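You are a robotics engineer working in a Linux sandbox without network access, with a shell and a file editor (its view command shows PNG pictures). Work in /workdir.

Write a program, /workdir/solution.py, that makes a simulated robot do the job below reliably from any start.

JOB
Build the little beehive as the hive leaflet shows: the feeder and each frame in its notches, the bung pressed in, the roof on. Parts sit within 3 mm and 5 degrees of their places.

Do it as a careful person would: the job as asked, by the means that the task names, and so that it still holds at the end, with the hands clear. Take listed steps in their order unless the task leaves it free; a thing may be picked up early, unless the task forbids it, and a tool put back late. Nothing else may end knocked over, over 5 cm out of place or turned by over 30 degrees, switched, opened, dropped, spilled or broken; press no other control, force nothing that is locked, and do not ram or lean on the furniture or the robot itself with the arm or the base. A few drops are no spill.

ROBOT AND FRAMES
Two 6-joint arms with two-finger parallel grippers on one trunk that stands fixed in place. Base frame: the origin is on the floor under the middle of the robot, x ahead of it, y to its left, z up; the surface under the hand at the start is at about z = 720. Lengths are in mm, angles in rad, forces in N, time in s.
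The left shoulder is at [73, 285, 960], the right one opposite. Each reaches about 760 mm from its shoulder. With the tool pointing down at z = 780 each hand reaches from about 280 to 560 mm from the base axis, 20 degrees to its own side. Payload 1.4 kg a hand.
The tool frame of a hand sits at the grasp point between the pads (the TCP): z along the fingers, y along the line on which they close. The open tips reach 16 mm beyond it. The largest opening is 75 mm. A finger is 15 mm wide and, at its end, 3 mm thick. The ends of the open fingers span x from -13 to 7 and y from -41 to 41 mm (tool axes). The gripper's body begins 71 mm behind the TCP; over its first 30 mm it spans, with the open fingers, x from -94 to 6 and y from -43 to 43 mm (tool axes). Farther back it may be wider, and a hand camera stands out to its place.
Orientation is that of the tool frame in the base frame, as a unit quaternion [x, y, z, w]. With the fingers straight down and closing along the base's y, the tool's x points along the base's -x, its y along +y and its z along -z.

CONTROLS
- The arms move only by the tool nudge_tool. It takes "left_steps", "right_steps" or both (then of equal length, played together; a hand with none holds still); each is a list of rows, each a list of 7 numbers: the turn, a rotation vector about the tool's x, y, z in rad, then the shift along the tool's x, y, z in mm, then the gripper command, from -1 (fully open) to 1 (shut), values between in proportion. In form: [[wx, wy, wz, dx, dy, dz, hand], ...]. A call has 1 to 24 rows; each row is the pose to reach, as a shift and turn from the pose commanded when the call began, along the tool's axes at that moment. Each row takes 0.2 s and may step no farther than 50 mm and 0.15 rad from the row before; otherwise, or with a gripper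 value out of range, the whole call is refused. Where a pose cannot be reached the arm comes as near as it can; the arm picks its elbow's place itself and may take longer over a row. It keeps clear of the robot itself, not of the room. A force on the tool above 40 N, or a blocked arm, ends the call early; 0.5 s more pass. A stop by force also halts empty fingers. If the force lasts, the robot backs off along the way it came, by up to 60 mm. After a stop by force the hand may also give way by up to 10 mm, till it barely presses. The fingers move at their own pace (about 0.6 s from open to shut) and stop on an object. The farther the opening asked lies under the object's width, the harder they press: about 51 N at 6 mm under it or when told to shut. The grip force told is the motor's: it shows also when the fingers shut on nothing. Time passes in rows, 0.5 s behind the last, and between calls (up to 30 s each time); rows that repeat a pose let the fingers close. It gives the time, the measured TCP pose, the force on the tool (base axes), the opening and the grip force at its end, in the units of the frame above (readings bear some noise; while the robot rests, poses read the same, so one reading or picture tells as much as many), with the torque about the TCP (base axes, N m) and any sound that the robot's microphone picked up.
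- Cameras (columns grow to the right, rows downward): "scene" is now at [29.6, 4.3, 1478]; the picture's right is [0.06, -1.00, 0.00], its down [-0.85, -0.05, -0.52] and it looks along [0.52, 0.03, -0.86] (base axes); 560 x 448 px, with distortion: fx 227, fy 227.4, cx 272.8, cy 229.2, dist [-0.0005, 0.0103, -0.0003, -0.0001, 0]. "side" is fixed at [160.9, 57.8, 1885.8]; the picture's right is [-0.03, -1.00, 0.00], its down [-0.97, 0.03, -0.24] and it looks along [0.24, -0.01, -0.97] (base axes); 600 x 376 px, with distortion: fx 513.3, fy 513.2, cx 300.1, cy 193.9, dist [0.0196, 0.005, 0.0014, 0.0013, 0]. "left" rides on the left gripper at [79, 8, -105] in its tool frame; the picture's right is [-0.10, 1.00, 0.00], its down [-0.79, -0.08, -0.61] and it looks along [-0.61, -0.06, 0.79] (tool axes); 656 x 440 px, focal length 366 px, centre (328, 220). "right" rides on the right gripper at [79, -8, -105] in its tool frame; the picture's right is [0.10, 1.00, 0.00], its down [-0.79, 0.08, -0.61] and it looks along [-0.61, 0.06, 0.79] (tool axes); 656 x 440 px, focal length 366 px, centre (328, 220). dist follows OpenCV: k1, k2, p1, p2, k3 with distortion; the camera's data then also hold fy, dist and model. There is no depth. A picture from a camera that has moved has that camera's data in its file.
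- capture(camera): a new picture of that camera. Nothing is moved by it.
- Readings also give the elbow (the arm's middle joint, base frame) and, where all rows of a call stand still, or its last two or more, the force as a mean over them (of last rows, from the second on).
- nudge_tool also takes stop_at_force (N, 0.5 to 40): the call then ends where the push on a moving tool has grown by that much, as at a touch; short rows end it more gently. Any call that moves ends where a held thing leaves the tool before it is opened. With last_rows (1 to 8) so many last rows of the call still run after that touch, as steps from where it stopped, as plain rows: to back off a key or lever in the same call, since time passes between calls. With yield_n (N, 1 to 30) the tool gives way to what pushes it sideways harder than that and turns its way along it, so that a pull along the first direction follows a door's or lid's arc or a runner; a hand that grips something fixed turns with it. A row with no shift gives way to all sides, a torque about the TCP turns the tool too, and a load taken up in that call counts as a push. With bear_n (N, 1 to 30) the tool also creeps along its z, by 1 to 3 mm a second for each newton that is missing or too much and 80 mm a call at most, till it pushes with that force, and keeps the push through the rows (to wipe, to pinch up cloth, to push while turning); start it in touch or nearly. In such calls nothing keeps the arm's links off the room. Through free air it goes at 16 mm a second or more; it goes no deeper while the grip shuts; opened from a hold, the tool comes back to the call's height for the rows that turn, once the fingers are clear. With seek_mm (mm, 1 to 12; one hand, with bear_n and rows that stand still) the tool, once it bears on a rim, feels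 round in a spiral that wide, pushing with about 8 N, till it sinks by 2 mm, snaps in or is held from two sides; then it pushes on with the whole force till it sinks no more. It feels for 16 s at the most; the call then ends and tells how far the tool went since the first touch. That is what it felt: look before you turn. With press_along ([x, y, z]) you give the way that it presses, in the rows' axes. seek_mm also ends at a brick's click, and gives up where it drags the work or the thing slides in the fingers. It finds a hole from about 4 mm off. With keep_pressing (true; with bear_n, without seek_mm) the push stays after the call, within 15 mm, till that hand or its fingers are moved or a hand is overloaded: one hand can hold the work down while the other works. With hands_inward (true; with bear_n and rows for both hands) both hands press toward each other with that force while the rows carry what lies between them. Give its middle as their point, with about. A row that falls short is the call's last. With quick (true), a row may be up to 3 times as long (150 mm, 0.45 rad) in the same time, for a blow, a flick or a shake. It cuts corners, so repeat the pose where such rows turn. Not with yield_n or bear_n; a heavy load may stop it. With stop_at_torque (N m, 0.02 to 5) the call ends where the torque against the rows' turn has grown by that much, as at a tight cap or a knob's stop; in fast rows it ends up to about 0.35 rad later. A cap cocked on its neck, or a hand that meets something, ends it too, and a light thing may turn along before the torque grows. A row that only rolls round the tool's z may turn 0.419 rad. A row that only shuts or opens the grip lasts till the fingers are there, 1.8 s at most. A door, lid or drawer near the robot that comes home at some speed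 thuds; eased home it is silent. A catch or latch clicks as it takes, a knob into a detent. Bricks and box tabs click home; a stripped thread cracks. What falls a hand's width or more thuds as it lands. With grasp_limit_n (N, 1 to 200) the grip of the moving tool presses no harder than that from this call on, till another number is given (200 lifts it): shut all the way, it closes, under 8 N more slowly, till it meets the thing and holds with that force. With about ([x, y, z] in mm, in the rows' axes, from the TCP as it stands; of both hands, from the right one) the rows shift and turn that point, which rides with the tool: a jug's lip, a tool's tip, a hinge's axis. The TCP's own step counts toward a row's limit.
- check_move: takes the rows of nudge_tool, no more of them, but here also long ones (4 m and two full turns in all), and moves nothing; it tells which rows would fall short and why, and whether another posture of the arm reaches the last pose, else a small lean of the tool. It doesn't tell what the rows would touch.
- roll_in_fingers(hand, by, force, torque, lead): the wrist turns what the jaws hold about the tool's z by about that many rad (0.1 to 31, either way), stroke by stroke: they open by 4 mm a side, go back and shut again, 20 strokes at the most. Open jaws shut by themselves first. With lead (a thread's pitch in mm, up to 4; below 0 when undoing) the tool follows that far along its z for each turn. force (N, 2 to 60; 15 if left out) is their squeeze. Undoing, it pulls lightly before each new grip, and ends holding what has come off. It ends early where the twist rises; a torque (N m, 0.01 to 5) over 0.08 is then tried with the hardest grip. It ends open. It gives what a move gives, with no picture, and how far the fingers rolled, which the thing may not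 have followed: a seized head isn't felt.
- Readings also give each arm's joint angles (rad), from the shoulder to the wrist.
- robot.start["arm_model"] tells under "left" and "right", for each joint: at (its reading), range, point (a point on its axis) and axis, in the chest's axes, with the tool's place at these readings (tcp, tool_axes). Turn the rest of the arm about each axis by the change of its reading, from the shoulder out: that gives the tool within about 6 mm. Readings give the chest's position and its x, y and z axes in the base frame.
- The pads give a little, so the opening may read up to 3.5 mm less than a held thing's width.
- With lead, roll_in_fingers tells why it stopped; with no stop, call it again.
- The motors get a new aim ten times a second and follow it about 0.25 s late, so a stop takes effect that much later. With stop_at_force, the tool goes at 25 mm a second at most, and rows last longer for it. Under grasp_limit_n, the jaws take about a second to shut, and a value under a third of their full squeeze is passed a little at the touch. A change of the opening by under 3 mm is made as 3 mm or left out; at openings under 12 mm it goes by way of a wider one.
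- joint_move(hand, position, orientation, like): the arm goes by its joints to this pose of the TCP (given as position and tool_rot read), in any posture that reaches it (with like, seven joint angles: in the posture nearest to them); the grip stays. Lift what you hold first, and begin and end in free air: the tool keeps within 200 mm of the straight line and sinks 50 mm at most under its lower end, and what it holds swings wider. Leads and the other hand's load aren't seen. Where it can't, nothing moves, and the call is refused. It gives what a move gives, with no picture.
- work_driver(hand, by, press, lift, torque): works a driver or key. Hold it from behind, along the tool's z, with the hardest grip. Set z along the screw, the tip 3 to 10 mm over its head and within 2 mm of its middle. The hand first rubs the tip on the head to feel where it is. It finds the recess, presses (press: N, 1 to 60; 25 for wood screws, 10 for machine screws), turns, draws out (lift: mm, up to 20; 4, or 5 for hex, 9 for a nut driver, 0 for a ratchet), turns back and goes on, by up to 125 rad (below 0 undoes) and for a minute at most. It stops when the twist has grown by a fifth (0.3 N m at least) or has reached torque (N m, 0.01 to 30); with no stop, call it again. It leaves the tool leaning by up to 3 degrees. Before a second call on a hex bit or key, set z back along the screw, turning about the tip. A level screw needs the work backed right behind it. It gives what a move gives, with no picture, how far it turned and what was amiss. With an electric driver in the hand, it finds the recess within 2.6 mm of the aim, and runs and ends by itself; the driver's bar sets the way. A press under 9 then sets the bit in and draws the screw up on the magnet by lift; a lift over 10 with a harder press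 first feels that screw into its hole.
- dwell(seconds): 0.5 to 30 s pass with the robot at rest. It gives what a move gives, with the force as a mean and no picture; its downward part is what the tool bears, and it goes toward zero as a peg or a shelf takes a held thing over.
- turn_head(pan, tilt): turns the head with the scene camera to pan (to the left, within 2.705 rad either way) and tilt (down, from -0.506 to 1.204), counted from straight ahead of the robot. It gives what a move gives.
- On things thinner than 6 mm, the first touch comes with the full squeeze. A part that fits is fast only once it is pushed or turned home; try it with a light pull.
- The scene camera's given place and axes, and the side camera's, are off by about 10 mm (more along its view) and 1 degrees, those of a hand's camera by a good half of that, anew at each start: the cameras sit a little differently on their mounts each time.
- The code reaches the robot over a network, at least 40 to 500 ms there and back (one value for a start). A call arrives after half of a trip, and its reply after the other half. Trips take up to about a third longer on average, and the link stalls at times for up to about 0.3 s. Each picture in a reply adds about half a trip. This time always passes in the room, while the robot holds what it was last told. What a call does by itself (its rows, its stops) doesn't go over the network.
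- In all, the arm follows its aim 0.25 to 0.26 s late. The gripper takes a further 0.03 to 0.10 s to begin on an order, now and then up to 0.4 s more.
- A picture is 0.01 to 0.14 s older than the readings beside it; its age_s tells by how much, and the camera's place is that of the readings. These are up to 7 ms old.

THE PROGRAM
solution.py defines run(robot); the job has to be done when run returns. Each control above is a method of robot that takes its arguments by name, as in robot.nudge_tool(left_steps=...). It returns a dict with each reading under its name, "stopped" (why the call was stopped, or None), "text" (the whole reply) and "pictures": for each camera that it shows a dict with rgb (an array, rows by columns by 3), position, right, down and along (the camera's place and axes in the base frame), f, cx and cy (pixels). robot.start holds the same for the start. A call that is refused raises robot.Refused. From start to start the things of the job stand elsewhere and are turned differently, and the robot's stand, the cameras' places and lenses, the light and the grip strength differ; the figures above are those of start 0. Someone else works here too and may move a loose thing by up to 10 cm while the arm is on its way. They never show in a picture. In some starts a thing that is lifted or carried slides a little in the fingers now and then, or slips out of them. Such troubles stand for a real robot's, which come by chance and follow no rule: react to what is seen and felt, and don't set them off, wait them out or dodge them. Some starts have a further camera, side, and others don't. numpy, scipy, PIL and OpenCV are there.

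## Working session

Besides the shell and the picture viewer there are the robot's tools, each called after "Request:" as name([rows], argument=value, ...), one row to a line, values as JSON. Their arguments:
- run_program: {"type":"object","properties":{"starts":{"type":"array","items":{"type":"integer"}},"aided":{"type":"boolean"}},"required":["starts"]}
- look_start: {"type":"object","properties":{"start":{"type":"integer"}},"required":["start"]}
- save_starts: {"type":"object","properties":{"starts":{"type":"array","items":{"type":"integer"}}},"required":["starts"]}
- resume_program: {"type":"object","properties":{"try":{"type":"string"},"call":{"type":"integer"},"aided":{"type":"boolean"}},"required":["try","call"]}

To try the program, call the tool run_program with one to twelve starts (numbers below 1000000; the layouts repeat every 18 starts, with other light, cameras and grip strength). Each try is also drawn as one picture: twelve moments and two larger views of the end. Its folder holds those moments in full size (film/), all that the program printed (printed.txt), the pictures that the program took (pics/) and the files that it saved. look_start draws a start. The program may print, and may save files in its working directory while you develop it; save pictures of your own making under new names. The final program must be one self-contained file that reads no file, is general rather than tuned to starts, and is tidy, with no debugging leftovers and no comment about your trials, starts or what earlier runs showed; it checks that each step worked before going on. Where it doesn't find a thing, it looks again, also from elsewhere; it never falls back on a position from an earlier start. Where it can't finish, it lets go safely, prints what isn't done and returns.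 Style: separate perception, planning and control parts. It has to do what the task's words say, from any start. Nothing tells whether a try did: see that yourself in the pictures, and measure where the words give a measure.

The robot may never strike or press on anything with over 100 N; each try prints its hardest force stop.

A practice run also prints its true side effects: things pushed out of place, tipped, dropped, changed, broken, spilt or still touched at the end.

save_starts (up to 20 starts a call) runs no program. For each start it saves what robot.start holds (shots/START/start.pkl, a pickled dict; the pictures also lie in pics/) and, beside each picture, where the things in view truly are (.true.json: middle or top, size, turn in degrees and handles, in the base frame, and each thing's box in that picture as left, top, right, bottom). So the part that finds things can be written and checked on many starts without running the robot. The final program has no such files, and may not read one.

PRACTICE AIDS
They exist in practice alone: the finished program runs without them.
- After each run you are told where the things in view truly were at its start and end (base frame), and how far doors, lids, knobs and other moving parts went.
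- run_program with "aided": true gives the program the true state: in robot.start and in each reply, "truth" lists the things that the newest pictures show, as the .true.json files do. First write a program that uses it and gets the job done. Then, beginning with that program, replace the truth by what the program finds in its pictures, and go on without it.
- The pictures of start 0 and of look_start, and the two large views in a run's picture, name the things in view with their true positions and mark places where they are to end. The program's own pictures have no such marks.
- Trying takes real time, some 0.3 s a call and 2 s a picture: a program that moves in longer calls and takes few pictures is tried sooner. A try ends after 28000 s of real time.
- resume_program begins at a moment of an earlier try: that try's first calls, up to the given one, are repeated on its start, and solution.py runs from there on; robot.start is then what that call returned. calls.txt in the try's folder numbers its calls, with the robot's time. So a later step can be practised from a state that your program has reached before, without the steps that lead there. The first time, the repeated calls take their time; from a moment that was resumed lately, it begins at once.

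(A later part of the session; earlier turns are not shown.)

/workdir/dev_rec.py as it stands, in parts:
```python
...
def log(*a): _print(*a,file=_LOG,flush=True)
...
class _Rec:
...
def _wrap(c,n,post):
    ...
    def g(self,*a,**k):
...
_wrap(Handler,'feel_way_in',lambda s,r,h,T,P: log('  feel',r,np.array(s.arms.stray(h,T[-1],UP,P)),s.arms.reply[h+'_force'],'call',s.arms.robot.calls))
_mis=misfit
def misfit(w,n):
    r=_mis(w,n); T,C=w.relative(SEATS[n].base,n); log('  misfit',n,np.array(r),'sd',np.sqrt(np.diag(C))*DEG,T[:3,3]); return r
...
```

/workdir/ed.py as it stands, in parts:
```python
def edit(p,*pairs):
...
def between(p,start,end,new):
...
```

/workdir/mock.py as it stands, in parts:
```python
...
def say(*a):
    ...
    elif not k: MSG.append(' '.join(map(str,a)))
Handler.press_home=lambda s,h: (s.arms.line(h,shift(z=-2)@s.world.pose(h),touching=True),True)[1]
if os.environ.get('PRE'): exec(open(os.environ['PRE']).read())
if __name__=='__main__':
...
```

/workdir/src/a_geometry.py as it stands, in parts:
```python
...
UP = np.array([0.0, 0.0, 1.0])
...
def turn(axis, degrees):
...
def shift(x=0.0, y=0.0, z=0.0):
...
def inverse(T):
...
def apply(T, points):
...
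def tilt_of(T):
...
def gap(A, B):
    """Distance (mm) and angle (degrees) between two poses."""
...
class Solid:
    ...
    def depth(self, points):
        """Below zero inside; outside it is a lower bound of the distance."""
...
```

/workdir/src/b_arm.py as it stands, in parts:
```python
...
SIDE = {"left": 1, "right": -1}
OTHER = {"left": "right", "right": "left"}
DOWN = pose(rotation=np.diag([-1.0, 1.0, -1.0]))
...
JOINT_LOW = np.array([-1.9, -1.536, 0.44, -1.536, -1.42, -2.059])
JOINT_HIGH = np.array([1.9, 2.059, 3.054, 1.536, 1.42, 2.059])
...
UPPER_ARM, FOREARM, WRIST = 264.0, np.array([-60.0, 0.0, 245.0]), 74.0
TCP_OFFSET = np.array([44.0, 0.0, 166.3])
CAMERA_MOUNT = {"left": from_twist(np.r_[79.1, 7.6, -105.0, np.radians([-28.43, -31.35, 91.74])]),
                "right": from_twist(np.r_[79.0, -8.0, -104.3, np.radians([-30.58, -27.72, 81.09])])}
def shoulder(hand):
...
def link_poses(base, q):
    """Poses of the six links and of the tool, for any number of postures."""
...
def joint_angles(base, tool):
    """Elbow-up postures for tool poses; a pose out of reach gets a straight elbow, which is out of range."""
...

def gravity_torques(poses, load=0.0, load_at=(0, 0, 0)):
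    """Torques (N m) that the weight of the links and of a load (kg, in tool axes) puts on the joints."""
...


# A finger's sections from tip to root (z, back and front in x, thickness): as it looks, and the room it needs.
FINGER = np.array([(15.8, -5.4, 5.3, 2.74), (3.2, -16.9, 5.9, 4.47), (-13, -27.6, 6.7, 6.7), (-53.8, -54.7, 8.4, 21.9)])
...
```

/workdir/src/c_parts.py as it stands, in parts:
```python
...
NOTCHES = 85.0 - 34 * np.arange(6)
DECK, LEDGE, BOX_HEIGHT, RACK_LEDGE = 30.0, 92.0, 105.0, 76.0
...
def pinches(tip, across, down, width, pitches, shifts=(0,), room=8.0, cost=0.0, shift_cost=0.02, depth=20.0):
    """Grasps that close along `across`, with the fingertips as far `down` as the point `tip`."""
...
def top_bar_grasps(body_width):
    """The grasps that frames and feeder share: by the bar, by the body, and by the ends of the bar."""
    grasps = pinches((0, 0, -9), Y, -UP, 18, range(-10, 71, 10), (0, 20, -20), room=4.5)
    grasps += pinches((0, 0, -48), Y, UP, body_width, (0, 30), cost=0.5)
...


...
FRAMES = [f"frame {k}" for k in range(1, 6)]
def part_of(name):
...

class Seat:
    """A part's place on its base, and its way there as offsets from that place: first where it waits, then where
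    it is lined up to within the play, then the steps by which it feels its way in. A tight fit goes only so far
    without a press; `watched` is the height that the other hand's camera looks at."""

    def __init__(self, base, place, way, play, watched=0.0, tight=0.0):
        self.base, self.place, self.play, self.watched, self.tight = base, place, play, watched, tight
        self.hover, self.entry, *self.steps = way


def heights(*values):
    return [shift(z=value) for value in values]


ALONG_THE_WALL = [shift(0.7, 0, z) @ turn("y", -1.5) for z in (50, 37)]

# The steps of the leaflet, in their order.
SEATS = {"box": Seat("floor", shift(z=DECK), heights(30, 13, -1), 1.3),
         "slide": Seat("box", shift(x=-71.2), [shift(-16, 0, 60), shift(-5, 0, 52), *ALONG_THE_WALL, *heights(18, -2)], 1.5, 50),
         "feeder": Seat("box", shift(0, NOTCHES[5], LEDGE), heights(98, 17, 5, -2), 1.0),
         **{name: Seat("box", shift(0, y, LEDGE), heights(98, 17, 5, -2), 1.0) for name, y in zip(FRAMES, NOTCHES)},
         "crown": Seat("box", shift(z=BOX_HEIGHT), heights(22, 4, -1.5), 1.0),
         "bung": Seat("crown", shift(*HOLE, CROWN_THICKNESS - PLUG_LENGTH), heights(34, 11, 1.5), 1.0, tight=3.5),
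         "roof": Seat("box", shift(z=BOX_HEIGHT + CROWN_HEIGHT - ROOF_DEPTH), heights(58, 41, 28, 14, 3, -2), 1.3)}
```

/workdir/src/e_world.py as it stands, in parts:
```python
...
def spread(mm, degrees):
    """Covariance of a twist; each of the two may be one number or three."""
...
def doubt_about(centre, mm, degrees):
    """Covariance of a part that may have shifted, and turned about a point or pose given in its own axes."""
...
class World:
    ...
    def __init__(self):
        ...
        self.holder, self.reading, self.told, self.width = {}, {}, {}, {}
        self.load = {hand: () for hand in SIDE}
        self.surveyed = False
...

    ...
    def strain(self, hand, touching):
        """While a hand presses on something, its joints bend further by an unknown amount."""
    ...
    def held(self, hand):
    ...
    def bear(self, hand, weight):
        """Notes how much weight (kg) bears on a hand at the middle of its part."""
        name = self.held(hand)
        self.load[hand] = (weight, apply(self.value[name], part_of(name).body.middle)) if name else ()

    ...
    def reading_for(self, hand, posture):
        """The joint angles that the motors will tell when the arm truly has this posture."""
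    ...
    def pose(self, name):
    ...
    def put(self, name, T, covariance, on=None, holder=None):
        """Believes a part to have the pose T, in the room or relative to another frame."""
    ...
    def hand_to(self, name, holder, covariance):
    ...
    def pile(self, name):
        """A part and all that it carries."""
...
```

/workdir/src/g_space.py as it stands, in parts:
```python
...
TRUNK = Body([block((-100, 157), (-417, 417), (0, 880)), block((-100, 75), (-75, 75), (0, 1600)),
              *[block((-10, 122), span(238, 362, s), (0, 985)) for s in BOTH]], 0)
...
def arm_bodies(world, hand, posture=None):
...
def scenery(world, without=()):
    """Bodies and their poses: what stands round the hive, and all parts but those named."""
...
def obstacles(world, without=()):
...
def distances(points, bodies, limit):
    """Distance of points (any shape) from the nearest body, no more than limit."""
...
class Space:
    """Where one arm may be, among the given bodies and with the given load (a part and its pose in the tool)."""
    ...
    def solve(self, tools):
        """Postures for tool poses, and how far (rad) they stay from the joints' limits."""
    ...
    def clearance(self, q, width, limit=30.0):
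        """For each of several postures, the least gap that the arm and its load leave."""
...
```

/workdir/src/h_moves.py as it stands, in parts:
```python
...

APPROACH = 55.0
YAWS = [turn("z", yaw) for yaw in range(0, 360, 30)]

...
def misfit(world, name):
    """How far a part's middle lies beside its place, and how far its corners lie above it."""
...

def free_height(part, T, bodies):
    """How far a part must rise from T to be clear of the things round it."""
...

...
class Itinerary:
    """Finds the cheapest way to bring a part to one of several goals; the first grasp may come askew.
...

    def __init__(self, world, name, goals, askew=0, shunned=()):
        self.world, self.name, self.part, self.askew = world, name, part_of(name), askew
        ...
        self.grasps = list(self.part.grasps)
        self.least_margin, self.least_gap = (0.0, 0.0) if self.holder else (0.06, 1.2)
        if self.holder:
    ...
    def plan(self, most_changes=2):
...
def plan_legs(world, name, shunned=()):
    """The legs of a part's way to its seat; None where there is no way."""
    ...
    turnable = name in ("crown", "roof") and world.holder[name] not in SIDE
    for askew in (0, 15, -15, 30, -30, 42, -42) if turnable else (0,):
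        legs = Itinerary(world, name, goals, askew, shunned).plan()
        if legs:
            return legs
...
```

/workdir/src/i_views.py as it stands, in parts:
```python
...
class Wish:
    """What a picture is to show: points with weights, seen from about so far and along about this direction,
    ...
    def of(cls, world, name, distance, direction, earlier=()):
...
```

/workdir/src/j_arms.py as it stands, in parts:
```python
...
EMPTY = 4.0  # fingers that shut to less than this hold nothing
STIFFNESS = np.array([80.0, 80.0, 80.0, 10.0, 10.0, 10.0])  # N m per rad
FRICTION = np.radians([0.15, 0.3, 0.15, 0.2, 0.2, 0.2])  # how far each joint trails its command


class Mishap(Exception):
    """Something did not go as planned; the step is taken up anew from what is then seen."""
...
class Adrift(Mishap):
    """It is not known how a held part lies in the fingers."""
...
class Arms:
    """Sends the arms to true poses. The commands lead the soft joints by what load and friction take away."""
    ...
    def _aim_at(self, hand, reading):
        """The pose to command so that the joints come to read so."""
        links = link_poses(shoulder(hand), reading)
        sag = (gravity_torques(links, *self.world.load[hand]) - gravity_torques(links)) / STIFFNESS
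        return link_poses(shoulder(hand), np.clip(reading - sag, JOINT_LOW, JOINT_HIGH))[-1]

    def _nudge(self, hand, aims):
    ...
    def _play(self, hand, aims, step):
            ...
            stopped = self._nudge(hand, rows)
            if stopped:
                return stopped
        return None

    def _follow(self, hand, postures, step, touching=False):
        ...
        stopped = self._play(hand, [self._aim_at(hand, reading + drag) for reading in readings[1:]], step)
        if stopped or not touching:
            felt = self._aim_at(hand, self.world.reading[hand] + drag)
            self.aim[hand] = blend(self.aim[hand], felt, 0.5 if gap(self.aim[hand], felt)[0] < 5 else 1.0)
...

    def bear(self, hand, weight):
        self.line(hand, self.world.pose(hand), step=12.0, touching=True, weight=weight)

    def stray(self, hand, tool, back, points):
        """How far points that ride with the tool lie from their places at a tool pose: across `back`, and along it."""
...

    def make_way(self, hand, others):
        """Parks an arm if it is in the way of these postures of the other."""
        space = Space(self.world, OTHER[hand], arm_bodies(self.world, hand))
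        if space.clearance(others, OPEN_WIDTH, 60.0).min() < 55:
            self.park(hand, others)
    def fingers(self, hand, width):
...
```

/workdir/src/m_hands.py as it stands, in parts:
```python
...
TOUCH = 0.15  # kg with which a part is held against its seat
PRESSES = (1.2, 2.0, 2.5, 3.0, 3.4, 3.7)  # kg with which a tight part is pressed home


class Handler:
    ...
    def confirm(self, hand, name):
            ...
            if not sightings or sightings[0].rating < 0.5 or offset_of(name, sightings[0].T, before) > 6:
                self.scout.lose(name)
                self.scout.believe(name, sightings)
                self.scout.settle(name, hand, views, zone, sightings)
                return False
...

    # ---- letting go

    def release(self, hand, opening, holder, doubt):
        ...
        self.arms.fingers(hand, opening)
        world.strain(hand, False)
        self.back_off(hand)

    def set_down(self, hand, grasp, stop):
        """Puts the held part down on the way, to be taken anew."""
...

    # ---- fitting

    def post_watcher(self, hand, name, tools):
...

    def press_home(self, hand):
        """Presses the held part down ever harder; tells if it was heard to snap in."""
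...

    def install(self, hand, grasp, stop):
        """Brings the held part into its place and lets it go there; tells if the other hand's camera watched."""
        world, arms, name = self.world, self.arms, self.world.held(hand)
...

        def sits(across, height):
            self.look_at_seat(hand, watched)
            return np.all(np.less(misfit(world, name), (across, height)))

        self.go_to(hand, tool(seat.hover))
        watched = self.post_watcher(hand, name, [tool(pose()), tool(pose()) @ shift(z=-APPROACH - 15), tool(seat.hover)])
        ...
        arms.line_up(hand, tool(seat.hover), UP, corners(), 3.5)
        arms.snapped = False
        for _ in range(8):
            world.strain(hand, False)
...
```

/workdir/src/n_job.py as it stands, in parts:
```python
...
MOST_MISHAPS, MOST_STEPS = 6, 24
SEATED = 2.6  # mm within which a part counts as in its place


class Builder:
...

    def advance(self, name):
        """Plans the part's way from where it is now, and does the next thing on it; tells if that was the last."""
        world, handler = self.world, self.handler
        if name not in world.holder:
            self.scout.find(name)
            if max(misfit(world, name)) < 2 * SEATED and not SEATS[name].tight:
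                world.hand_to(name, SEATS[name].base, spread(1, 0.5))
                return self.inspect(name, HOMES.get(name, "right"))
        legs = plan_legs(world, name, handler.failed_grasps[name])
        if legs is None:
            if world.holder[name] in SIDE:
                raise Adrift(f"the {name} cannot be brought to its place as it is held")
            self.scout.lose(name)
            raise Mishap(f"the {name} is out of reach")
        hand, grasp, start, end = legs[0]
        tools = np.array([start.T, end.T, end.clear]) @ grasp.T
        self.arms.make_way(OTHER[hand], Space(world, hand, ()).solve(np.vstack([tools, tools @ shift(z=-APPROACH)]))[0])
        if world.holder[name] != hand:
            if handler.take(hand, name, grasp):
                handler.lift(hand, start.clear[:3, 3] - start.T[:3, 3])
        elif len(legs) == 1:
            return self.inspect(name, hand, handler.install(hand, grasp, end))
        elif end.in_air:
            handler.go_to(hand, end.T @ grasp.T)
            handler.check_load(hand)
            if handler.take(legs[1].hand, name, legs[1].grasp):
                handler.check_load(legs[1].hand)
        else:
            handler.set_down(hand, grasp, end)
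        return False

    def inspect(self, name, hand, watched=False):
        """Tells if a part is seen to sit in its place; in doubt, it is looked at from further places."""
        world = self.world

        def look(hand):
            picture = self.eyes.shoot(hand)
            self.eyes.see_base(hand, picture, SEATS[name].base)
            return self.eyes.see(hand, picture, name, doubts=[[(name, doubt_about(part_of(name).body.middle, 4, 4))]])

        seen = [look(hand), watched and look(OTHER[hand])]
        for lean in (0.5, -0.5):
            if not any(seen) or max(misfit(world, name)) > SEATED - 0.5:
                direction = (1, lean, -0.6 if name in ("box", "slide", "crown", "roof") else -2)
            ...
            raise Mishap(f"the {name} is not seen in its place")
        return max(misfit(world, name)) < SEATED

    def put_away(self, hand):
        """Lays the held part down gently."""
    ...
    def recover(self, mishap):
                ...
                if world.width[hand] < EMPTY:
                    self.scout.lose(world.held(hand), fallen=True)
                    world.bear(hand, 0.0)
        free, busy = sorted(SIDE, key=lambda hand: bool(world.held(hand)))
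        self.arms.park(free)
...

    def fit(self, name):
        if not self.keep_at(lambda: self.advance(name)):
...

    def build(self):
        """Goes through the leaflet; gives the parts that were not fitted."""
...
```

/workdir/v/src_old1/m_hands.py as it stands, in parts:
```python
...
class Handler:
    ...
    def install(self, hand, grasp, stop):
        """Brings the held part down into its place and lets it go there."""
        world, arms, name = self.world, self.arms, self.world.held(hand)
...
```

```bash
cd /workdir; cat ed.py; cp -r src src_024; cat > e1.py <<'E'
from ed import *
edit('src/b_arm.py',
('''TCP_OFFSET = np.array([44.0, 0.0, 166.3])
''','''TCP_OFFSET, FINGERTIP = np.array([44.0, 0.0, 166.3]), np.array([0.0, 0.0, 15.8])
STIFFNESS = np.array([80.0, 80.0, 80.0, 10.0, 10.0, 10.0])  # N m per rad
FRICTION = np.radians([0.15, 0.3, 0.15, 0.2, 0.2, 0.2])  # how far each joint trails its command
'''),
('def gravity_torques(poses, load=0.0, load_at=(0, 0, 0)):','def gravity_torques(poses, load=0.0, load_at=FINGERTIP):'),
('''# A finger's sections from''','''def sag(q, *load):
    """How far (rad) the joints give way to a load; the motors themselves bear the links."""
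    links = link_poses(pose(), q)
    return (gravity_torques(links, *load) - gravity_torques(links)) / STIFFNESS


# A finger's sections from'''))

between('src/c_parts.py','class Seat:','         "crown": Seat(','''class Seat:
    """A part's place on its base, and its way there as offsets from that place: first where it waits, then where
    it is lined up to within the play, then the steps by which it feels its way in. It counts as seated when it is
    seen within so far beside its place, and no higher than SEATED; a tight fit stands proud till it is pressed.
    `watched` is the height that the other hand's camera looks at."""

    def __init__(self, base, place, way, play, watched=0.0, within=4.0, proud=0.0):
        self.base, self.place, self.play, self.watched, self.proud = base, place, play, watched, proud
        self.hover, self.entry, *self.steps = way
        self.limits = np.array([within, SEATED + proud])


def heights(*values):
    return [shift(z=value) for value in values]


SEATED = 2.6
ALONG_THE_WALL = [shift(-16, 0, 60), shift(-5, 0, 52), *[shift(0.7, 0, z) @ turn("y", -1.5) for z in (50, 37)],
                  *heights(18, -2)]
FAR_END_FIRST = [shift(x, 0, z) @ turn("y", tilt)
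                 for x, z, tilt in ((0, 98, 0), (-2, 19, 2), (-2, 10, 2), (1.5, 6, 1), (0, -2, 0))]

# The steps of the leaflet, in their order.
SEATS = {"box": Seat("floor", shift(z=DECK), heights(30, 13, -1), 1.3),
         "slide": Seat("box", shift(x=-71.2), ALONG_THE_WALL, 1.5, watched=50),
         "feeder": Seat("box", shift(0, NOTCHES[5], LEDGE), FAR_END_FIRST, 1.2),
         **{name: Seat("box", shift(0, y, LEDGE), FAR_END_FIRST, 1.2) for name, y in zip(FRAMES, NOTCHES)},
''')
edit('src/c_parts.py',
('heights(22, 4, -1.5), 1.0),','heights(22, 4, -1.5), 1.0, within=2.2),'),
('heights(34, 11, 1.5), 1.0, tight=3.5),','heights(34, 11, 0), 1.0, proud=1.5),'),
('range(-10, 71, 10), (0, 20, -20), room=4.5)','range(-10, 71, 10), (0, 20, -20, 34, -34), room=4.5)'))

edit('src/e_world.py',
('self.load = {hand: () for hand in SIDE}','self.load = {hand: (0.0, FINGERTIP) for hand in SIDE}'),
('''on a hand at the middle of its part."""
        name = self.held(hand)
        self.load[hand] = (weight, apply(self.value[name], part_of(name).body.middle)) if name else ()''',
'''on a hand: at the middle of its part, or else on its fingertips."""
        name = self.held(hand)
        self.load[hand] = (weight, apply(self.value[name], part_of(name).body.middle) if name else FINGERTIP)'''))

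edit('src/h_moves.py',
('''def free_height(part, T, bodies):''','''def is_seated(world, name, slack=0.0):
    return (misfit(world, name) < SEATS[name].limits + slack).all()


def free_height(part, T, bodies):'''),
('def __init__(self, world, name, goals, askew=0, shunned=()):','def __init__(self, world, name, goals, askew=0, shunned=(), caution=1.0):'),
('(0.0, 0.0) if self.holder else (0.06, 1.2)','(0.0, 0.0) if self.holder else (0.06 * caution, 1.2 * caution)'),
('''    for askew in (0, 15, -15, 30, -30, 42, -42) if turnable else (0,):
        legs = Itinerary(world, name, goals, askew, shunned).plan()
''','''    for caution, askew in itertools.product((1.0, 0.4), (0, 15, -15, 30, -30, 42, -42) if turnable else (0,)):
        legs = Itinerary(world, name, goals, askew, shunned, caution).plan()
'''))
open('src/h_moves.py','a').write('''

# Poses of shut fingers whose tips touch the origin from above.
POKES = np.array([grasp.T for yaw in range(0, 180, 15)
                  for grasp in pinches((0, 0, 0), turn("z", yaw)[:3, 1], -UP, 0, range(0, 51, 10))])


def top_of(world, name):
    """The point of a part's top that lies over its middle; None for a hollow part."""
    body, T = part_of(name).body, world.pose(name)
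    line = apply(T, body.middle) + np.arange(body.radius, -body.radius, -0.2)[:, None] * UP
    inside = np.min([solid.depth(apply(inverse(T), line)) for solid in body.solids], 0) < 0
    return line[inside.argmax()] if inside.any() else None


def plan_poke(world, name, shifts=np.zeros((1, 3))):
    """The hand and the pose about a part's top in which shut fingers press on it with the least strain, and stay
    free while they draw it through these shifts; None if there is none."""
    top, options = top_of(world, name), []
    spaces = {hand: Space(world, hand, obstacles(world, world.pile(name))) for hand in SIDE}
    way = np.array([pose(top + offset) for offset in (*shifts, shifts[0] + 35 * UP, shifts[-1] + 35 * UP)])
    for hand, poke in itertools.product(SIDE, POKES):
        q, margin = spaces[hand].solve(way @ poke)
        if margin.min() > 0.06:
            lag = np.abs(sag(q[0], 1.0))
            options.append((lag.max() + 0.4 * lag[3:].sum() + 0.2 * max(0.3 - margin.min(), 0), hand, poke, q))
    for _, hand, poke, q in sorted(options, key=lambda option: option[0]):
        if spaces[hand].clearance(q, 0, 5.0).min() > 3:
            return hand, poke
    return None


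def best_grasp_gap(world, name, T):
    """The widest gap that any grasp leaves to the things round a part that lies at T."""
    best, bodies = -np.inf, obstacles(world, world.pile(name))
    for hand, opening in itertools.product(SIDE, {grasp.opening for grasp in part_of(name).grasps}):
        space = Space(world, hand, bodies)
        q, margin = space.solve(np.array([T @ g.T for g in part_of(name).grasps if g.opening == opening]))
        if (margin > 0.15).any():
            best = max(best, space.clearance(q[margin > 0.15], opening, 8.0).max())
    return best


def plan_drag(world, name, step=12.0):
    """The hand, its pose and the shifts by which a low part that no grasp reaches is drawn into the open."""
    part, T = part_of(name), world.pose(name)
    skin = apply(T, part.skin)
    if top_of(world, name) is None or np.ptp(skin[:, 2]) > 70:
        return None
    shifts = np.array([(x, y, 0) for x in step * np.arange(-15, 16) for y in step * np.arange(-15, 16)])
    bodies, start = [(TRUNK, pose())] + scenery(world, world.pile(name)), len(shifts) // 2
    gaps = distances(skin + 4 * UP + shifts[:, None], bodies, 15.0).min(1)
    lengths = np.linalg.norm(shifts[:, None] - shifts, axis=2)
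    lengths *= (lengths < 1.5 * step) * (gaps > min(gaps[start], 3) - 1) * (1 + (15 - gaps) / 5)
    costs, before = dijkstra(lengths, indices=start, return_predecessors=True)
    for goal in np.argsort(costs)[:np.isfinite(costs).sum()]:
        if not (shifts[goal] / step % 2).any() and goal != start and best_grasp_gap(world, name, pose(shifts[goal]) @ T) > 0:
            path = [goal]
            while path[0] != start:
                path.insert(0, before[path[0]])
            poke = plan_poke(world, name, shifts[path])
            if poke:
                return (*poke, shifts[path])
    return None
''')

edit('src/j_arms.py',
('''STIFFNESS = np.array([80.0, 80.0, 80.0, 10.0, 10.0, 10.0])  # N m per rad
FRICTION = np.radians([0.15, 0.3, 0.15, 0.2, 0.2, 0.2])  # how far each joint trails its command
''',''),
('''        links = link_poses(shoulder(hand), reading)
        sag = (gravity_torques(links, *self.world.load[hand]) - gravity_torques(links)) / STIFFNESS
        return link_poses(shoulder(hand), np.clip(reading - sag, JOINT_LOW, JOINT_HIGH))[-1]
''','''        command = np.clip(reading - sag(reading, *self.world.load[hand]), JOINT_LOW, JOINT_HIGH)
        return link_poses(shoulder(hand), command)[-1]
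'''),
('''        if stopped or not touching:
            felt''','''        if stopped:
            self.world.bear(hand, max(self.world.load[hand][0], 0.0))
        if stopped or not touching:
            felt'''),
('''    def stray(self''','''    def push(self, hand, weight):
        """Presses down with so much weight (kg) for a moment, unless the robot ends the push before."""
        world, posture, load = self.world, self.world.posture(hand), self.world.load[hand]

        def aim(share):
            world.bear(hand, -share * weight)
            return self._aim_at(hand, world.reading_for(hand, posture))

        mm, degrees = gap(self.aim[hand], aim(1.0))
        rising = [aim(share) for share in np.linspace(0, 1, 2 + int(max(mm / 40, degrees / 7)))[1:]]
        world.load[hand] = load
        if self._nudge(hand, [*rising, rising[-1], *rising[::-1], self.aim[hand]]):
            self.aim[hand] = world.told[hand]

    def stray(self'''))

edit('src/m_hands.py',
('''PRESSES = (1.2, 2.0, 2.5, 3.0, 3.4, 3.7)  # kg with which a tight part is pressed home
''','''PUSHES = (2.2, 2.7, 3.2, 3.7, 4.2)  # kg with which a tight part is pressed home
# Where a part is aimed, beside its place, after it has been blocked so many times.
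DODGES = [shift(x, y) for x, y in ((0, 0), (0, 0), (-1.5, 0), (1.5, 0), (0, 1.5), (0, -1.5), (-2.5, 0), (2.5, 0))]
'''),
('''    # ---- fitting
''','''    # ---- working with the shut fingertips

    def touch(self, hand, name, poke, weight):
        """Sets the shut fingertips down on a part's top, with so much weight (kg); gives the pose aimed at."""
        tool = pose(top_of(self.world, name)) @ poke
        self.arms.line(hand, shift(z=9) @ tool, weight=0.0)
        self.arms.line_up(hand, shift(z=9) @ tool, UP, FINGERTIP[None], 1.5)
        self.arms.line(hand, shift(z=-2) @ tool, step=6.0, touching=True)
        self.arms.bear(hand, -weight)
        return tool

    def hover(self, hand, name, poke):
        """Brings the shut fingers over a part's top."""
        tool = pose(top_of(self.world, name)) @ poke
        self.arms.make_way(OTHER[hand], Space(self.world, hand, ()).solve(np.array([tool, shift(z=35) @ tool]))[0])
        self.go_to(hand, shift(z=35) @ tool)
        self.arms.fingers(hand, 0)

    def rise(self, hand):
        self.arms.line(hand, shift(z=35) @ self.world.pose(hand), weight=0.0)

    def drag(self, name, hand, poke, shifts):
        """Draws a part over the table with the fingertips."""
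        self.hover(hand, name, poke)
        if self.confirm(hand, name):
            tool = self.touch(hand, name, poke, 0.4 + 2 * part_of(name).mass)
            for offset in shifts[1:]:
                self.arms.line(hand, pose(offset) @ tool, step=8.0, touching=True)
            self.world.put(name, pose(shifts[-1]) @ self.world.pose(name), doubt_about(part_of(name).body.middle, 10, 10))
            self.scout.last_rest[name] = self.world.pose(name)
            self.rise(hand)
            self.scout.lose(name)

    def press_in(self, name):
        """Presses a part that lies in its seat home, ever harder, till it is heard to snap in; gives the hand."""
        hand, poke = plan_poke(self.world, name) or (None, None)
        if hand is None:
            raise Mishap(f"no hand can press on the {name}")
        self.hover(hand, name, poke)
        self.arms.snapped = False
        for weight in PUSHES:
            picture = self.eyes.shoot(hand)
            self.eyes.see_base(hand, picture, SEATS[name].base)
            if self.eyes.see(hand, picture, name, 0.5) is False:
                self.scout.lose(name, fallen=True)
                raise Mishap(f"the {name} is not seen in its place")
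            self.touch(hand, name, poke, 2 * TOUCH)
            self.arms.push(hand, weight)
            self.rise(hand)
            if self.arms.snapped:
                return hand
        raise Mishap(f"the {name} is not heard to snap in")

    # ---- fitting
'''))
between('src/m_hands.py','    def press_home(self','    def install(','')
edit('src/m_hands.py',
('''        def sits(across, height):
            self.look_at_seat(hand, watched)
            return np.all(np.less(misfit(world, name), (across, height)))

''',''))
between('src/m_hands.py','        arms.snapped = False\n        for _ in range(8)','        world.strain(hand, False)\n        arms.line(hand, tool(seat.entry), step=14.0, weight=part.mass)\n        arms.line(hand, tool(seat.hover))','''        blocks = 0
        for attempt in range(len(DODGES)):
            entry, *steps = [DODGES[blocks] @ offset for offset in (seat.entry, *seat.steps[:-1])] + seat.steps[-1:]
            world.strain(hand, False)
            arms.line(hand, tool(entry), step=14.0, weight=part.mass)
            self.look_at_seat(hand, watched)
            arms.line_up(hand, tool(entry), UP, corners(), seat.play)
            if not self.feel_way_in(hand, [tool(step) for step in steps], corners()):
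                blocks += 1
                continue
            arms.bear(hand, -TOUCH)
            world.strain(hand, True)
            self.look_at_seat(hand, watched)
            if is_seated(world, name, (0.12 * attempt - 0.4 * seat.limits[0], part.body.radius / 50 - 0.6)):
                self.release(hand, grasp.opening, seat.base, doubt_about(part.body.middle, 1.2, 1.0))
                return watched
''')
edit('src/m_hands.py',
('''        world.strain(hand, False)
        arms.line(hand, tool(seat.entry), step=14.0, weight=part.mass)
        arms.line(hand, tool(seat.hover))
''',''))

edit('src/n_job.py',
('SEATED = 2.6  # mm within which a part counts as in its place\n',''),
('''            if max(misfit(world, name)) < 2 * SEATED and not SEATS[name].tight:''','''            if is_seated(world, name, 2.0):'''),
('''            self.scout.lose(name)
            raise Mishap(f"the {name} is out of reach")
''','''            drag = plan_drag(world, name)
            if drag is None:
                self.scout.lose(name)
                raise Mishap(f"the {name} is out of reach")
            handler.drag(name, *drag)
            return False
'''),
('if not any(seen) or max(misfit(world, name)) > SEATED - 0.5:','if not any(seen) or not is_seated(world, name, -0.5):'),
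('        return max(misfit(world, name)) < SEATED\n','        return is_seated(world, name)\n'),
('''                    self.scout.lose(world.held(hand), fallen=True)
                    world.bear(hand, 0.0)
''','''                    self.scout.lose(world.held(hand), fallen=True)
            self.handler.get_clear(hand)
'''))
between('src/n_job.py','    def fit(self, name):','    def build(self','''    def press(self, name):
        """Presses a tight part home; one that has left its seat is first brought back."""
        if not self.arms.snapped:
            if name not in self.world.holder or not is_seated(self.world, name):
                self.advance(name)
                return False
            self.handler.press_in(name)
        return True

    def fit(self, name):
        """Does one step of the leaflet; tells if it got done."""
        if not self.keep_at(lambda: self.advance(name)):
            return False
        if not SEATS[name].proud:
            return True
        self.arms.snapped, base = False, SEATS[name].base
        return (self.keep_at(lambda: self.press(name))
                and self.keep_at(lambda: self.inspect(base, "right") if base in self.world.holder else False))

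''')
E
python e1.py; sed -n '/def recover/,$p' src/n_job.py
```

```text
def edit(p,*pairs):
    p='/workdir/src/'+p if '/' not in p else p
    s=open(p).read()
    for a,b in pairs:
        assert s.count(a)==1,(p,a,s.count(a)); s=s.replace(a,b)
    open(p,'w').write(s)
def between(p,start,end,new):
    p='/workdir/src/'+p if '/' not in p else p
    s=open(p).read(); a=s.index(start); b=s.index(end,a) if end else len(s); open(p,'w').write(s[:a]+new+s[b:])
    def recover(self, mishap):
        """Brings the beliefs in line with what went wrong, and the arms into free air."""
        world = self.world
        for hand in SIDE:
            world.strain(hand, False)
            if world.held(hand):
                self.arms.fingers(hand, 0)
                if world.width[hand] < EMPTY:
                    self.scout.lose(world.held(hand), fallen=True)
            self.handler.get_clear(hand)
        free, busy = sorted(SIDE, key=lambda hand: bool(world.held(hand)))
        self.arms.park(free)
        if isinstance(mishap, Astray) or not world.held(busy):
            self.arms.park(busy)
        if isinstance(mishap, Astray):
            self.scout.find_hive(free)
        elif isinstance(mishap, Adrift) and world.held(busy):
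            name = world.held(busy)
            self.put_away(busy)
            self.scout.lose(name)

    def keep_at(self, step):
        """Repeats a step till it tells that it is done, and recovers from its mishaps; tells if it got done."""
        mishaps, pending = 0, None
        for _ in range(MOST_STEPS):
            try:
                if pending:
                    self.recover(pending)
                pending = None
                if step():
                    return True
            except Mishap as mishap:
                print(f"Trouble: {mishap}.")
                mishaps, pending = mishaps + 1, mishap
                if mishaps == MOST_MISHAPS:
                    break
        return False

    def press(self, name):
        """Presses a tight part home; one that has left its seat is first brought back."""
        if not self.arms.snapped:
            if name not in self.world.holder or not is_seated(self.world, name):
                self.advance(name)
                return False
            self.handler.press_in(name)
        return True

    def fit(self, name):
        """Does one step of the leaflet; tells if it got done."""
        if not self.keep_at(lambda: self.advance(name)):
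            return False
        if not SEATS[name].proud:
            return True
        self.arms.snapped, base = False, SEATS[name].base
        return (self.keep_at(lambda: self.press(name))
                and self.keep_at(lambda: self.inspect(base, "right") if base in self.world.holder else False))

    def build(self):
        """Goes through the leaflet; gives the parts that were not fitted."""
        left = list(SEATS)
        if self.keep_at(self.scout.survey):
            while left and self.fit(left[0]):
                left.pop(0)
        return left

    def withdraw(self):
        """Lays down whatever is still held, and takes the hands clear."""
        for hand in SIDE:
            if self.world.held(hand):
                self.put_away(hand)
        for hand in SIDE:
            self.arms.park(hand)
        return True


def run(robot):
    builder = Builder(robot)
    left = builder.build()
    if not builder.keep_at(builder.withdraw):
        print("The hands could not be taken clear.")
    print("Not fitted: " + ", ".join(left) + "." if left else "The hive is built.")
```

```bash
cd /workdir; cat > e1.py <<'E'
from ed import *
between('src/n_job.py','    def advance(self, name):','    def put_away(','''    def advance(self, name):
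        """Does the next thing that a part needs, from where it is now; tells if it is then fitted."""
        world, seat = self.world, SEATS[name]
        if seat.proud and self.arms.snapped:
            return True
        if name not in world.holder:
            self.scout.find(name)
        if world.holder[name] not in SIDE and is_seated(world, name, 2.0):
            world.hand_to(name, seat.base, spread(0.2, 0.1))
            if self.inspect(name) and (not seat.proud or self.handler.press_in(name)):
                return True
        legs = plan_legs(world, name, self.handler.failed_grasps[name])
        if legs:
            self.carry(name, legs)
        elif world.holder[name] in SIDE:
            raise Adrift(f"the {name} cannot be brought to its place as it is held")
        else:
            self.handler.drag(name)
        return False

    def carry(self, name, legs):
        """Does the first thing on a part's way: takes it, passes it on, sets it down or puts it in its place."""
        world, handler = self.world, self.handler
        hand, grasp, start, end = legs[0]
        tools = np.array([start.T, end.T, end.clear]) @ grasp.T
        self.arms.make_way(OTHER[hand], np.vstack([tools, tools @ shift(z=-APPROACH)]))
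        if world.holder[name] != hand:
            if handler.take(hand, name, grasp):
                handler.lift(hand, start.clear[:3, 3] - start.T[:3, 3])
        elif len(legs) == 1:
            handler.install(hand, grasp, end)
        elif end.in_air:
            handler.go_to(hand, end.T @ grasp.T)
            handler.check_load(hand)
            if handler.take(legs[1].hand, name, legs[1].grasp):
                handler.check_load(legs[1].hand)
        else:
            handler.set_down(hand, grasp, end)

    def inspect(self, name):
        """Tells if a part is seen to sit in its place; in doubt, it is looked at from further places."""
        world, middle = self.world, middle_of(self.world, name)

        def look(hand):
            picture = self.eyes.shoot(hand)
            self.eyes.see_base(hand, picture, SEATS[name].base)
            return self.eyes.see(hand, picture, name, doubts=[[(name, doubt_about(part_of(name).body.middle, 4, 4))]])

        away = {hand: np.linalg.norm(world.pose(hand)[:3, 3] - middle) for hand in SIDE}
        seen, hand = [look(hand) for hand in SIDE if away[hand] < 300], min(SIDE, key=away.get)
        for lean in (0.5, -0.5):
            if not any(seen) or not is_seated(world, name, -0.5):
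                direction = (1, lean, -0.6 if name in ("box", "slide", "crown", "roof") else -2)
                self.scout.place_camera(hand, Wish.of(world, name, 170 + part_of(name).body.radius, direction))
                seen.append(look(hand))
        if not any(seen):
            self.scout.lose(name, fallen=True)
            raise Mishap(f"the {name} is not seen in its place")
        return is_seated(world, name)

''')
between('src/n_job.py','    def press(self, name):','    def build(self','''    def fit(self, name):
        """Does one step of the leaflet; tells if it got done. A part that was pressed on may have shifted."""
        self.arms.snapped, seat = False, SEATS[name]
        return self.keep_at(lambda: self.advance(name)) and (not seat.proud or self.fit(seat.base))

''')
edit('src/j_arms.py',
('''    def make_way(self, hand, others):
        """Parks an arm if it is in the way of these postures of the other."""
        space = Space(self.world, OTHER[hand], arm_bodies(self.world, hand))
''','''    def make_way(self, hand, tools):
        """Parks an arm if it is in the way of these poses of the other hand."""
        space = Space(self.world, OTHER[hand], arm_bodies(self.world, hand))
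        others = space.solve(tools)[0]
'''))
between('src/m_hands.py','    def touch(self','    # ---- fitting','''    def hover(self, hand, name, poke):
        """Brings the shut fingers over a part's top."""
        tool = pose(top_of(self.world, name)) @ poke
        self.arms.make_way(OTHER[hand], np.array([tool, shift(z=POKE_HEIGHT) @ tool]))
        self.go_to(hand, shift(z=POKE_HEIGHT) @ tool)
        self.arms.fingers(hand, 0)

    def touch(self, hand, name, poke, weight):
        """Sets the shut fingertips down on a part's top, with so much weight (kg); gives the pose aimed at."""
        tool = pose(top_of(self.world, name)) @ poke
        self.arms.line_up(hand, shift(z=9) @ tool, UP, FINGERTIP[None], 1.5)
        self.arms.line(hand, shift(z=-2) @ tool, step=6.0, touching=True)
        self.arms.bear(hand, -weight)
        return tool

    def rise(self, hand):
        self.arms.bear(hand, 0.0)
        self.arms.line(hand, shift(z=POKE_HEIGHT) @ self.world.pose(hand))

    def drag(self, name):
        """Draws a part that no grasp reaches into the open, where it is looked for anew."""
        world, plan = self.world, plan_drag(self.world, name)
        if plan is None:
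            self.scout.lose(name)
            raise Mishap(f"the {name} is out of reach")
        hand, poke, shifts = plan
        self.hover(hand, name, poke)
        if self.confirm(hand, name):
            tool = self.touch(hand, name, poke, 0.4 + 2 * part_of(name).mass)
            self.arms.glide(hand, [pose(offset) @ tool for offset in shifts])
            world.put(name, pose(shifts[-1]) @ world.pose(name), spread(10, 10))
            self.scout.last_rest[name] = world.pose(name)
            self.rise(hand)
            self.scout.lose(name)

    def press_in(self, name):
        """Presses a part that lies in its seat home, ever harder; tells if it was heard to snap in."""
        plan = plan_poke(self.world, name)
        if plan is None:
            raise Mishap(f"no hand can press on the {name}")
        hand, poke = plan
        self.hover(hand, name, poke)
        for weight in PUSHES:
            picture = self.eyes.shoot(hand)
            self.eyes.see_base(hand, picture, SEATS[name].base)
            if self.eyes.see(hand, picture, name, 0.5) is False:
                self.scout.lose(name, fallen=True)
                raise Mishap(f"the {name} is not seen in its place")
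            self.touch(hand, name, poke, 2 * TOUCH)
            self.arms.push(hand, weight)
            self.rise(hand)
            if self.arms.snapped:
                return True
        return False

''')
edit('src/m_hands.py',
('''    # ---- letting go
''','''    def get_clear(self, hand):
        """Lets a hand bear just the weight of its part, and lifts that part if it is on its way into its seat."""
        name = self.world.held(hand)
        if name:
            beside, above = misfit(self.world, name)
            rise = max(SEATS[name].hover[2, 3] - above, 0) * (beside < 25)
            self.arms.line(hand, shift(z=rise) @ self.world.pose(hand), step=14.0, weight=part_of(name).mass)
        else:
            self.world.bear(hand, 0.0)

    # ---- letting go
'''),
("lets it go there; tells if the other hand's camera watched.","lets it go there."),
('                return watched\n','                return\n'))
edit('src/j_arms.py',
('''    def bear(self, hand, weight):''','''    def glide(self, hand, tools):
        """Passes slowly through tool poses, in touch with something."""
        self._follow(hand, joint_angles(self.world.value[hand, "base"], np.array(tools)), 8.0, touching=True)

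    def bear(self, hand, weight):'''))
edit('src/h_moves.py',('APPROACH = 55.0\n','APPROACH, POKE_HEIGHT = 55.0, 35.0\n'),
('shifts[0] + 35 * UP, shifts[-1] + 35 * UP)','*(shifts[[0, -1]] + POKE_HEIGHT * UP))'))
edit('./mock.py',("Handler.press_home=lambda s,h: (s.arms.line(h,shift(z=-2)@s.world.pose(h),touching=True),True)[1]\n",
'''def _push(s,h,kg): s.snapped=kg>2.5; say('push',h,kg,'tilt %d'%tilt_of(s.world.pose(h)@DOWN),s.world.posture(h),sag(s.world.posture(h),1.0)*100)
Arms.push=_push
_glide=Arms.glide
def glide(s,h,tools):
    m=s.robot; tip=apply(m.links(h)[-1],FINGERTIP); n=min(m.P,key=lambda n:np.linalg.norm(apply(m.P[n],part_of(n).body.middle)-tip)); d=tools[-1][:3,3]-tools[0][:3,3]
    MSG.append(f'drag {n} {d}'); _glide(s,h,tools); m.P[n]=pose(d)@m.P[n]
Arms.glide=glide
'''))
edit('./dev_rec.py',("_mis=misfit\n","_wrap(Arms,'push',lambda s,r,h,kg: log('  push',h,kg,s.snapped,s.world.pose(h)[:3,3],'call',s.robot.calls))\n_wrap(Arms,'glide',lambda s,r,h,T: log('  glide',h,T[-1][:3,3]-T[0][:3,3],s.world.pose(h)[:3,3]-T[-1][:3,3],'call',s.robot.calls))\n_mis=misfit\n"))
E
python e1.py; export OMP_NUM_THREADS=1 OPENBLAS_NUM_THREADS=1; ./build.sh dev_rec.py; timeout 550 python mock.py 12,15,13
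```

```text
2739 solution.py
== 12 sim 469 cpu 58 calls 393 bad {'frame 2': 4} hits {'box>floor': -3.3, 'r>slide': -2.0, 'frame 2>box': -5.0} 
    {'slide': None, 'frame 2': 'r(w18 t0) l(w18 t10)'} 
    ['drag slide [24.  0.  0.]', 'The hive is built.']
== 15 sim 651 cpu 104 calls 406 bad {'feeder': 566, 'frame 1': 330, 'frame 2': 328, 'frame 3': 325, 'frame 4': 323, 'frame 5': 320, 'crown': 611, 'bung': 244, 'roof': 426} hits {'r>rack': -4.1, 'r>slide': -2.4, 'r>feeder': -53.5} 
    {'slide': None, 'feeder': 'r~(w10 t60) l(w18 t30)'} 
    ['drag slide [-24. -48.   0.]', 'drag slide [-24. -24.   0.]', 'Trouble: the right fingers did not close on the feeder as they should.', 'Trouble: the feeder is out of reach.', 'Trouble: the feeder is not to be seen.', 'Not fitted: feeder, frame 1, frame 2, frame 3, frame 4, frame 5, crown, bung, roof.']
== 13 sim 475 cpu 52 calls 405 bad {} hits {} 
    {'slide': 'r~(w66 t90) l(w18 t30)', 'feeder': 'r(w18 t9) r(w18 t10)', 'frame 2': 'r(w18 t0) l(w18 t10)'} 
    ['The hive is built.']
```

```bash
cd /workdir; wc -l src/*; cat build.sh; ls; ls runs | tail -20
```

```text
   211 src/a_geometry.py
   130 src/b_arm.py
   235 src/c_parts.py
   232 src/d_match.py
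   204 src/e_world.py
   239 src/f_search.py
   147 src/g_space.py
   290 src/h_moves.py
    77 src/i_views.py
   171 src/j_arms.py
    96 src/k_eyes.py
   201 src/l_scout.py
   263 src/m_hands.py
   149 src/n_job.py
  2645 total
#!/bin/bash
# build.sh [dev files...] : solution.py from src/ plus development tails
cd /workdir; { first=1; for f in src/*.py "$@"; do [ $first = 1 ] || printf '\n\n'; first=0; cat $f; done; } > solution.py; python -m py_compile solution.py && wc -l solution.py
__pycache__
build.sh
cmp.py
crop.py
dev.py
dev2.py
dev_fing.py
dev_id.py
dev_k.py
dev_peek.py
dev_press.py
dev_rec.py
dev_seed.py
dev_survey.py
e1.py
ed.py
fing.py
fitdim.py
kin0.py
lib.py
lib0.py
lib1.py
m1.py
m2.py
m3.py
m4.py
m5.py
m_box.py
m_floor.py
m_rack.py
m_rest.py
mock.py
mont.py
pics
reach.py
runs
scoreview.py
shots
shots_of.py
show.py
solution.py
src
src_024
start0
stats.py
sub.py
t1.py
t2.py
t3.py
t4.py
t5.py
t6.py
t7.py
t8.py
t9.py
t_.py
tools_m.py
tr.py
truth.py
v
why.py
017_start7
017_start9
018_start11
019_start0
019_start11
019_start15
019_start17
019_start2
019_start5
020_start2
021_start5
022_start5
023_start11
024_start18
024_start20
024_start21
024_start23
024_start29
024_start34
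025_start2
```

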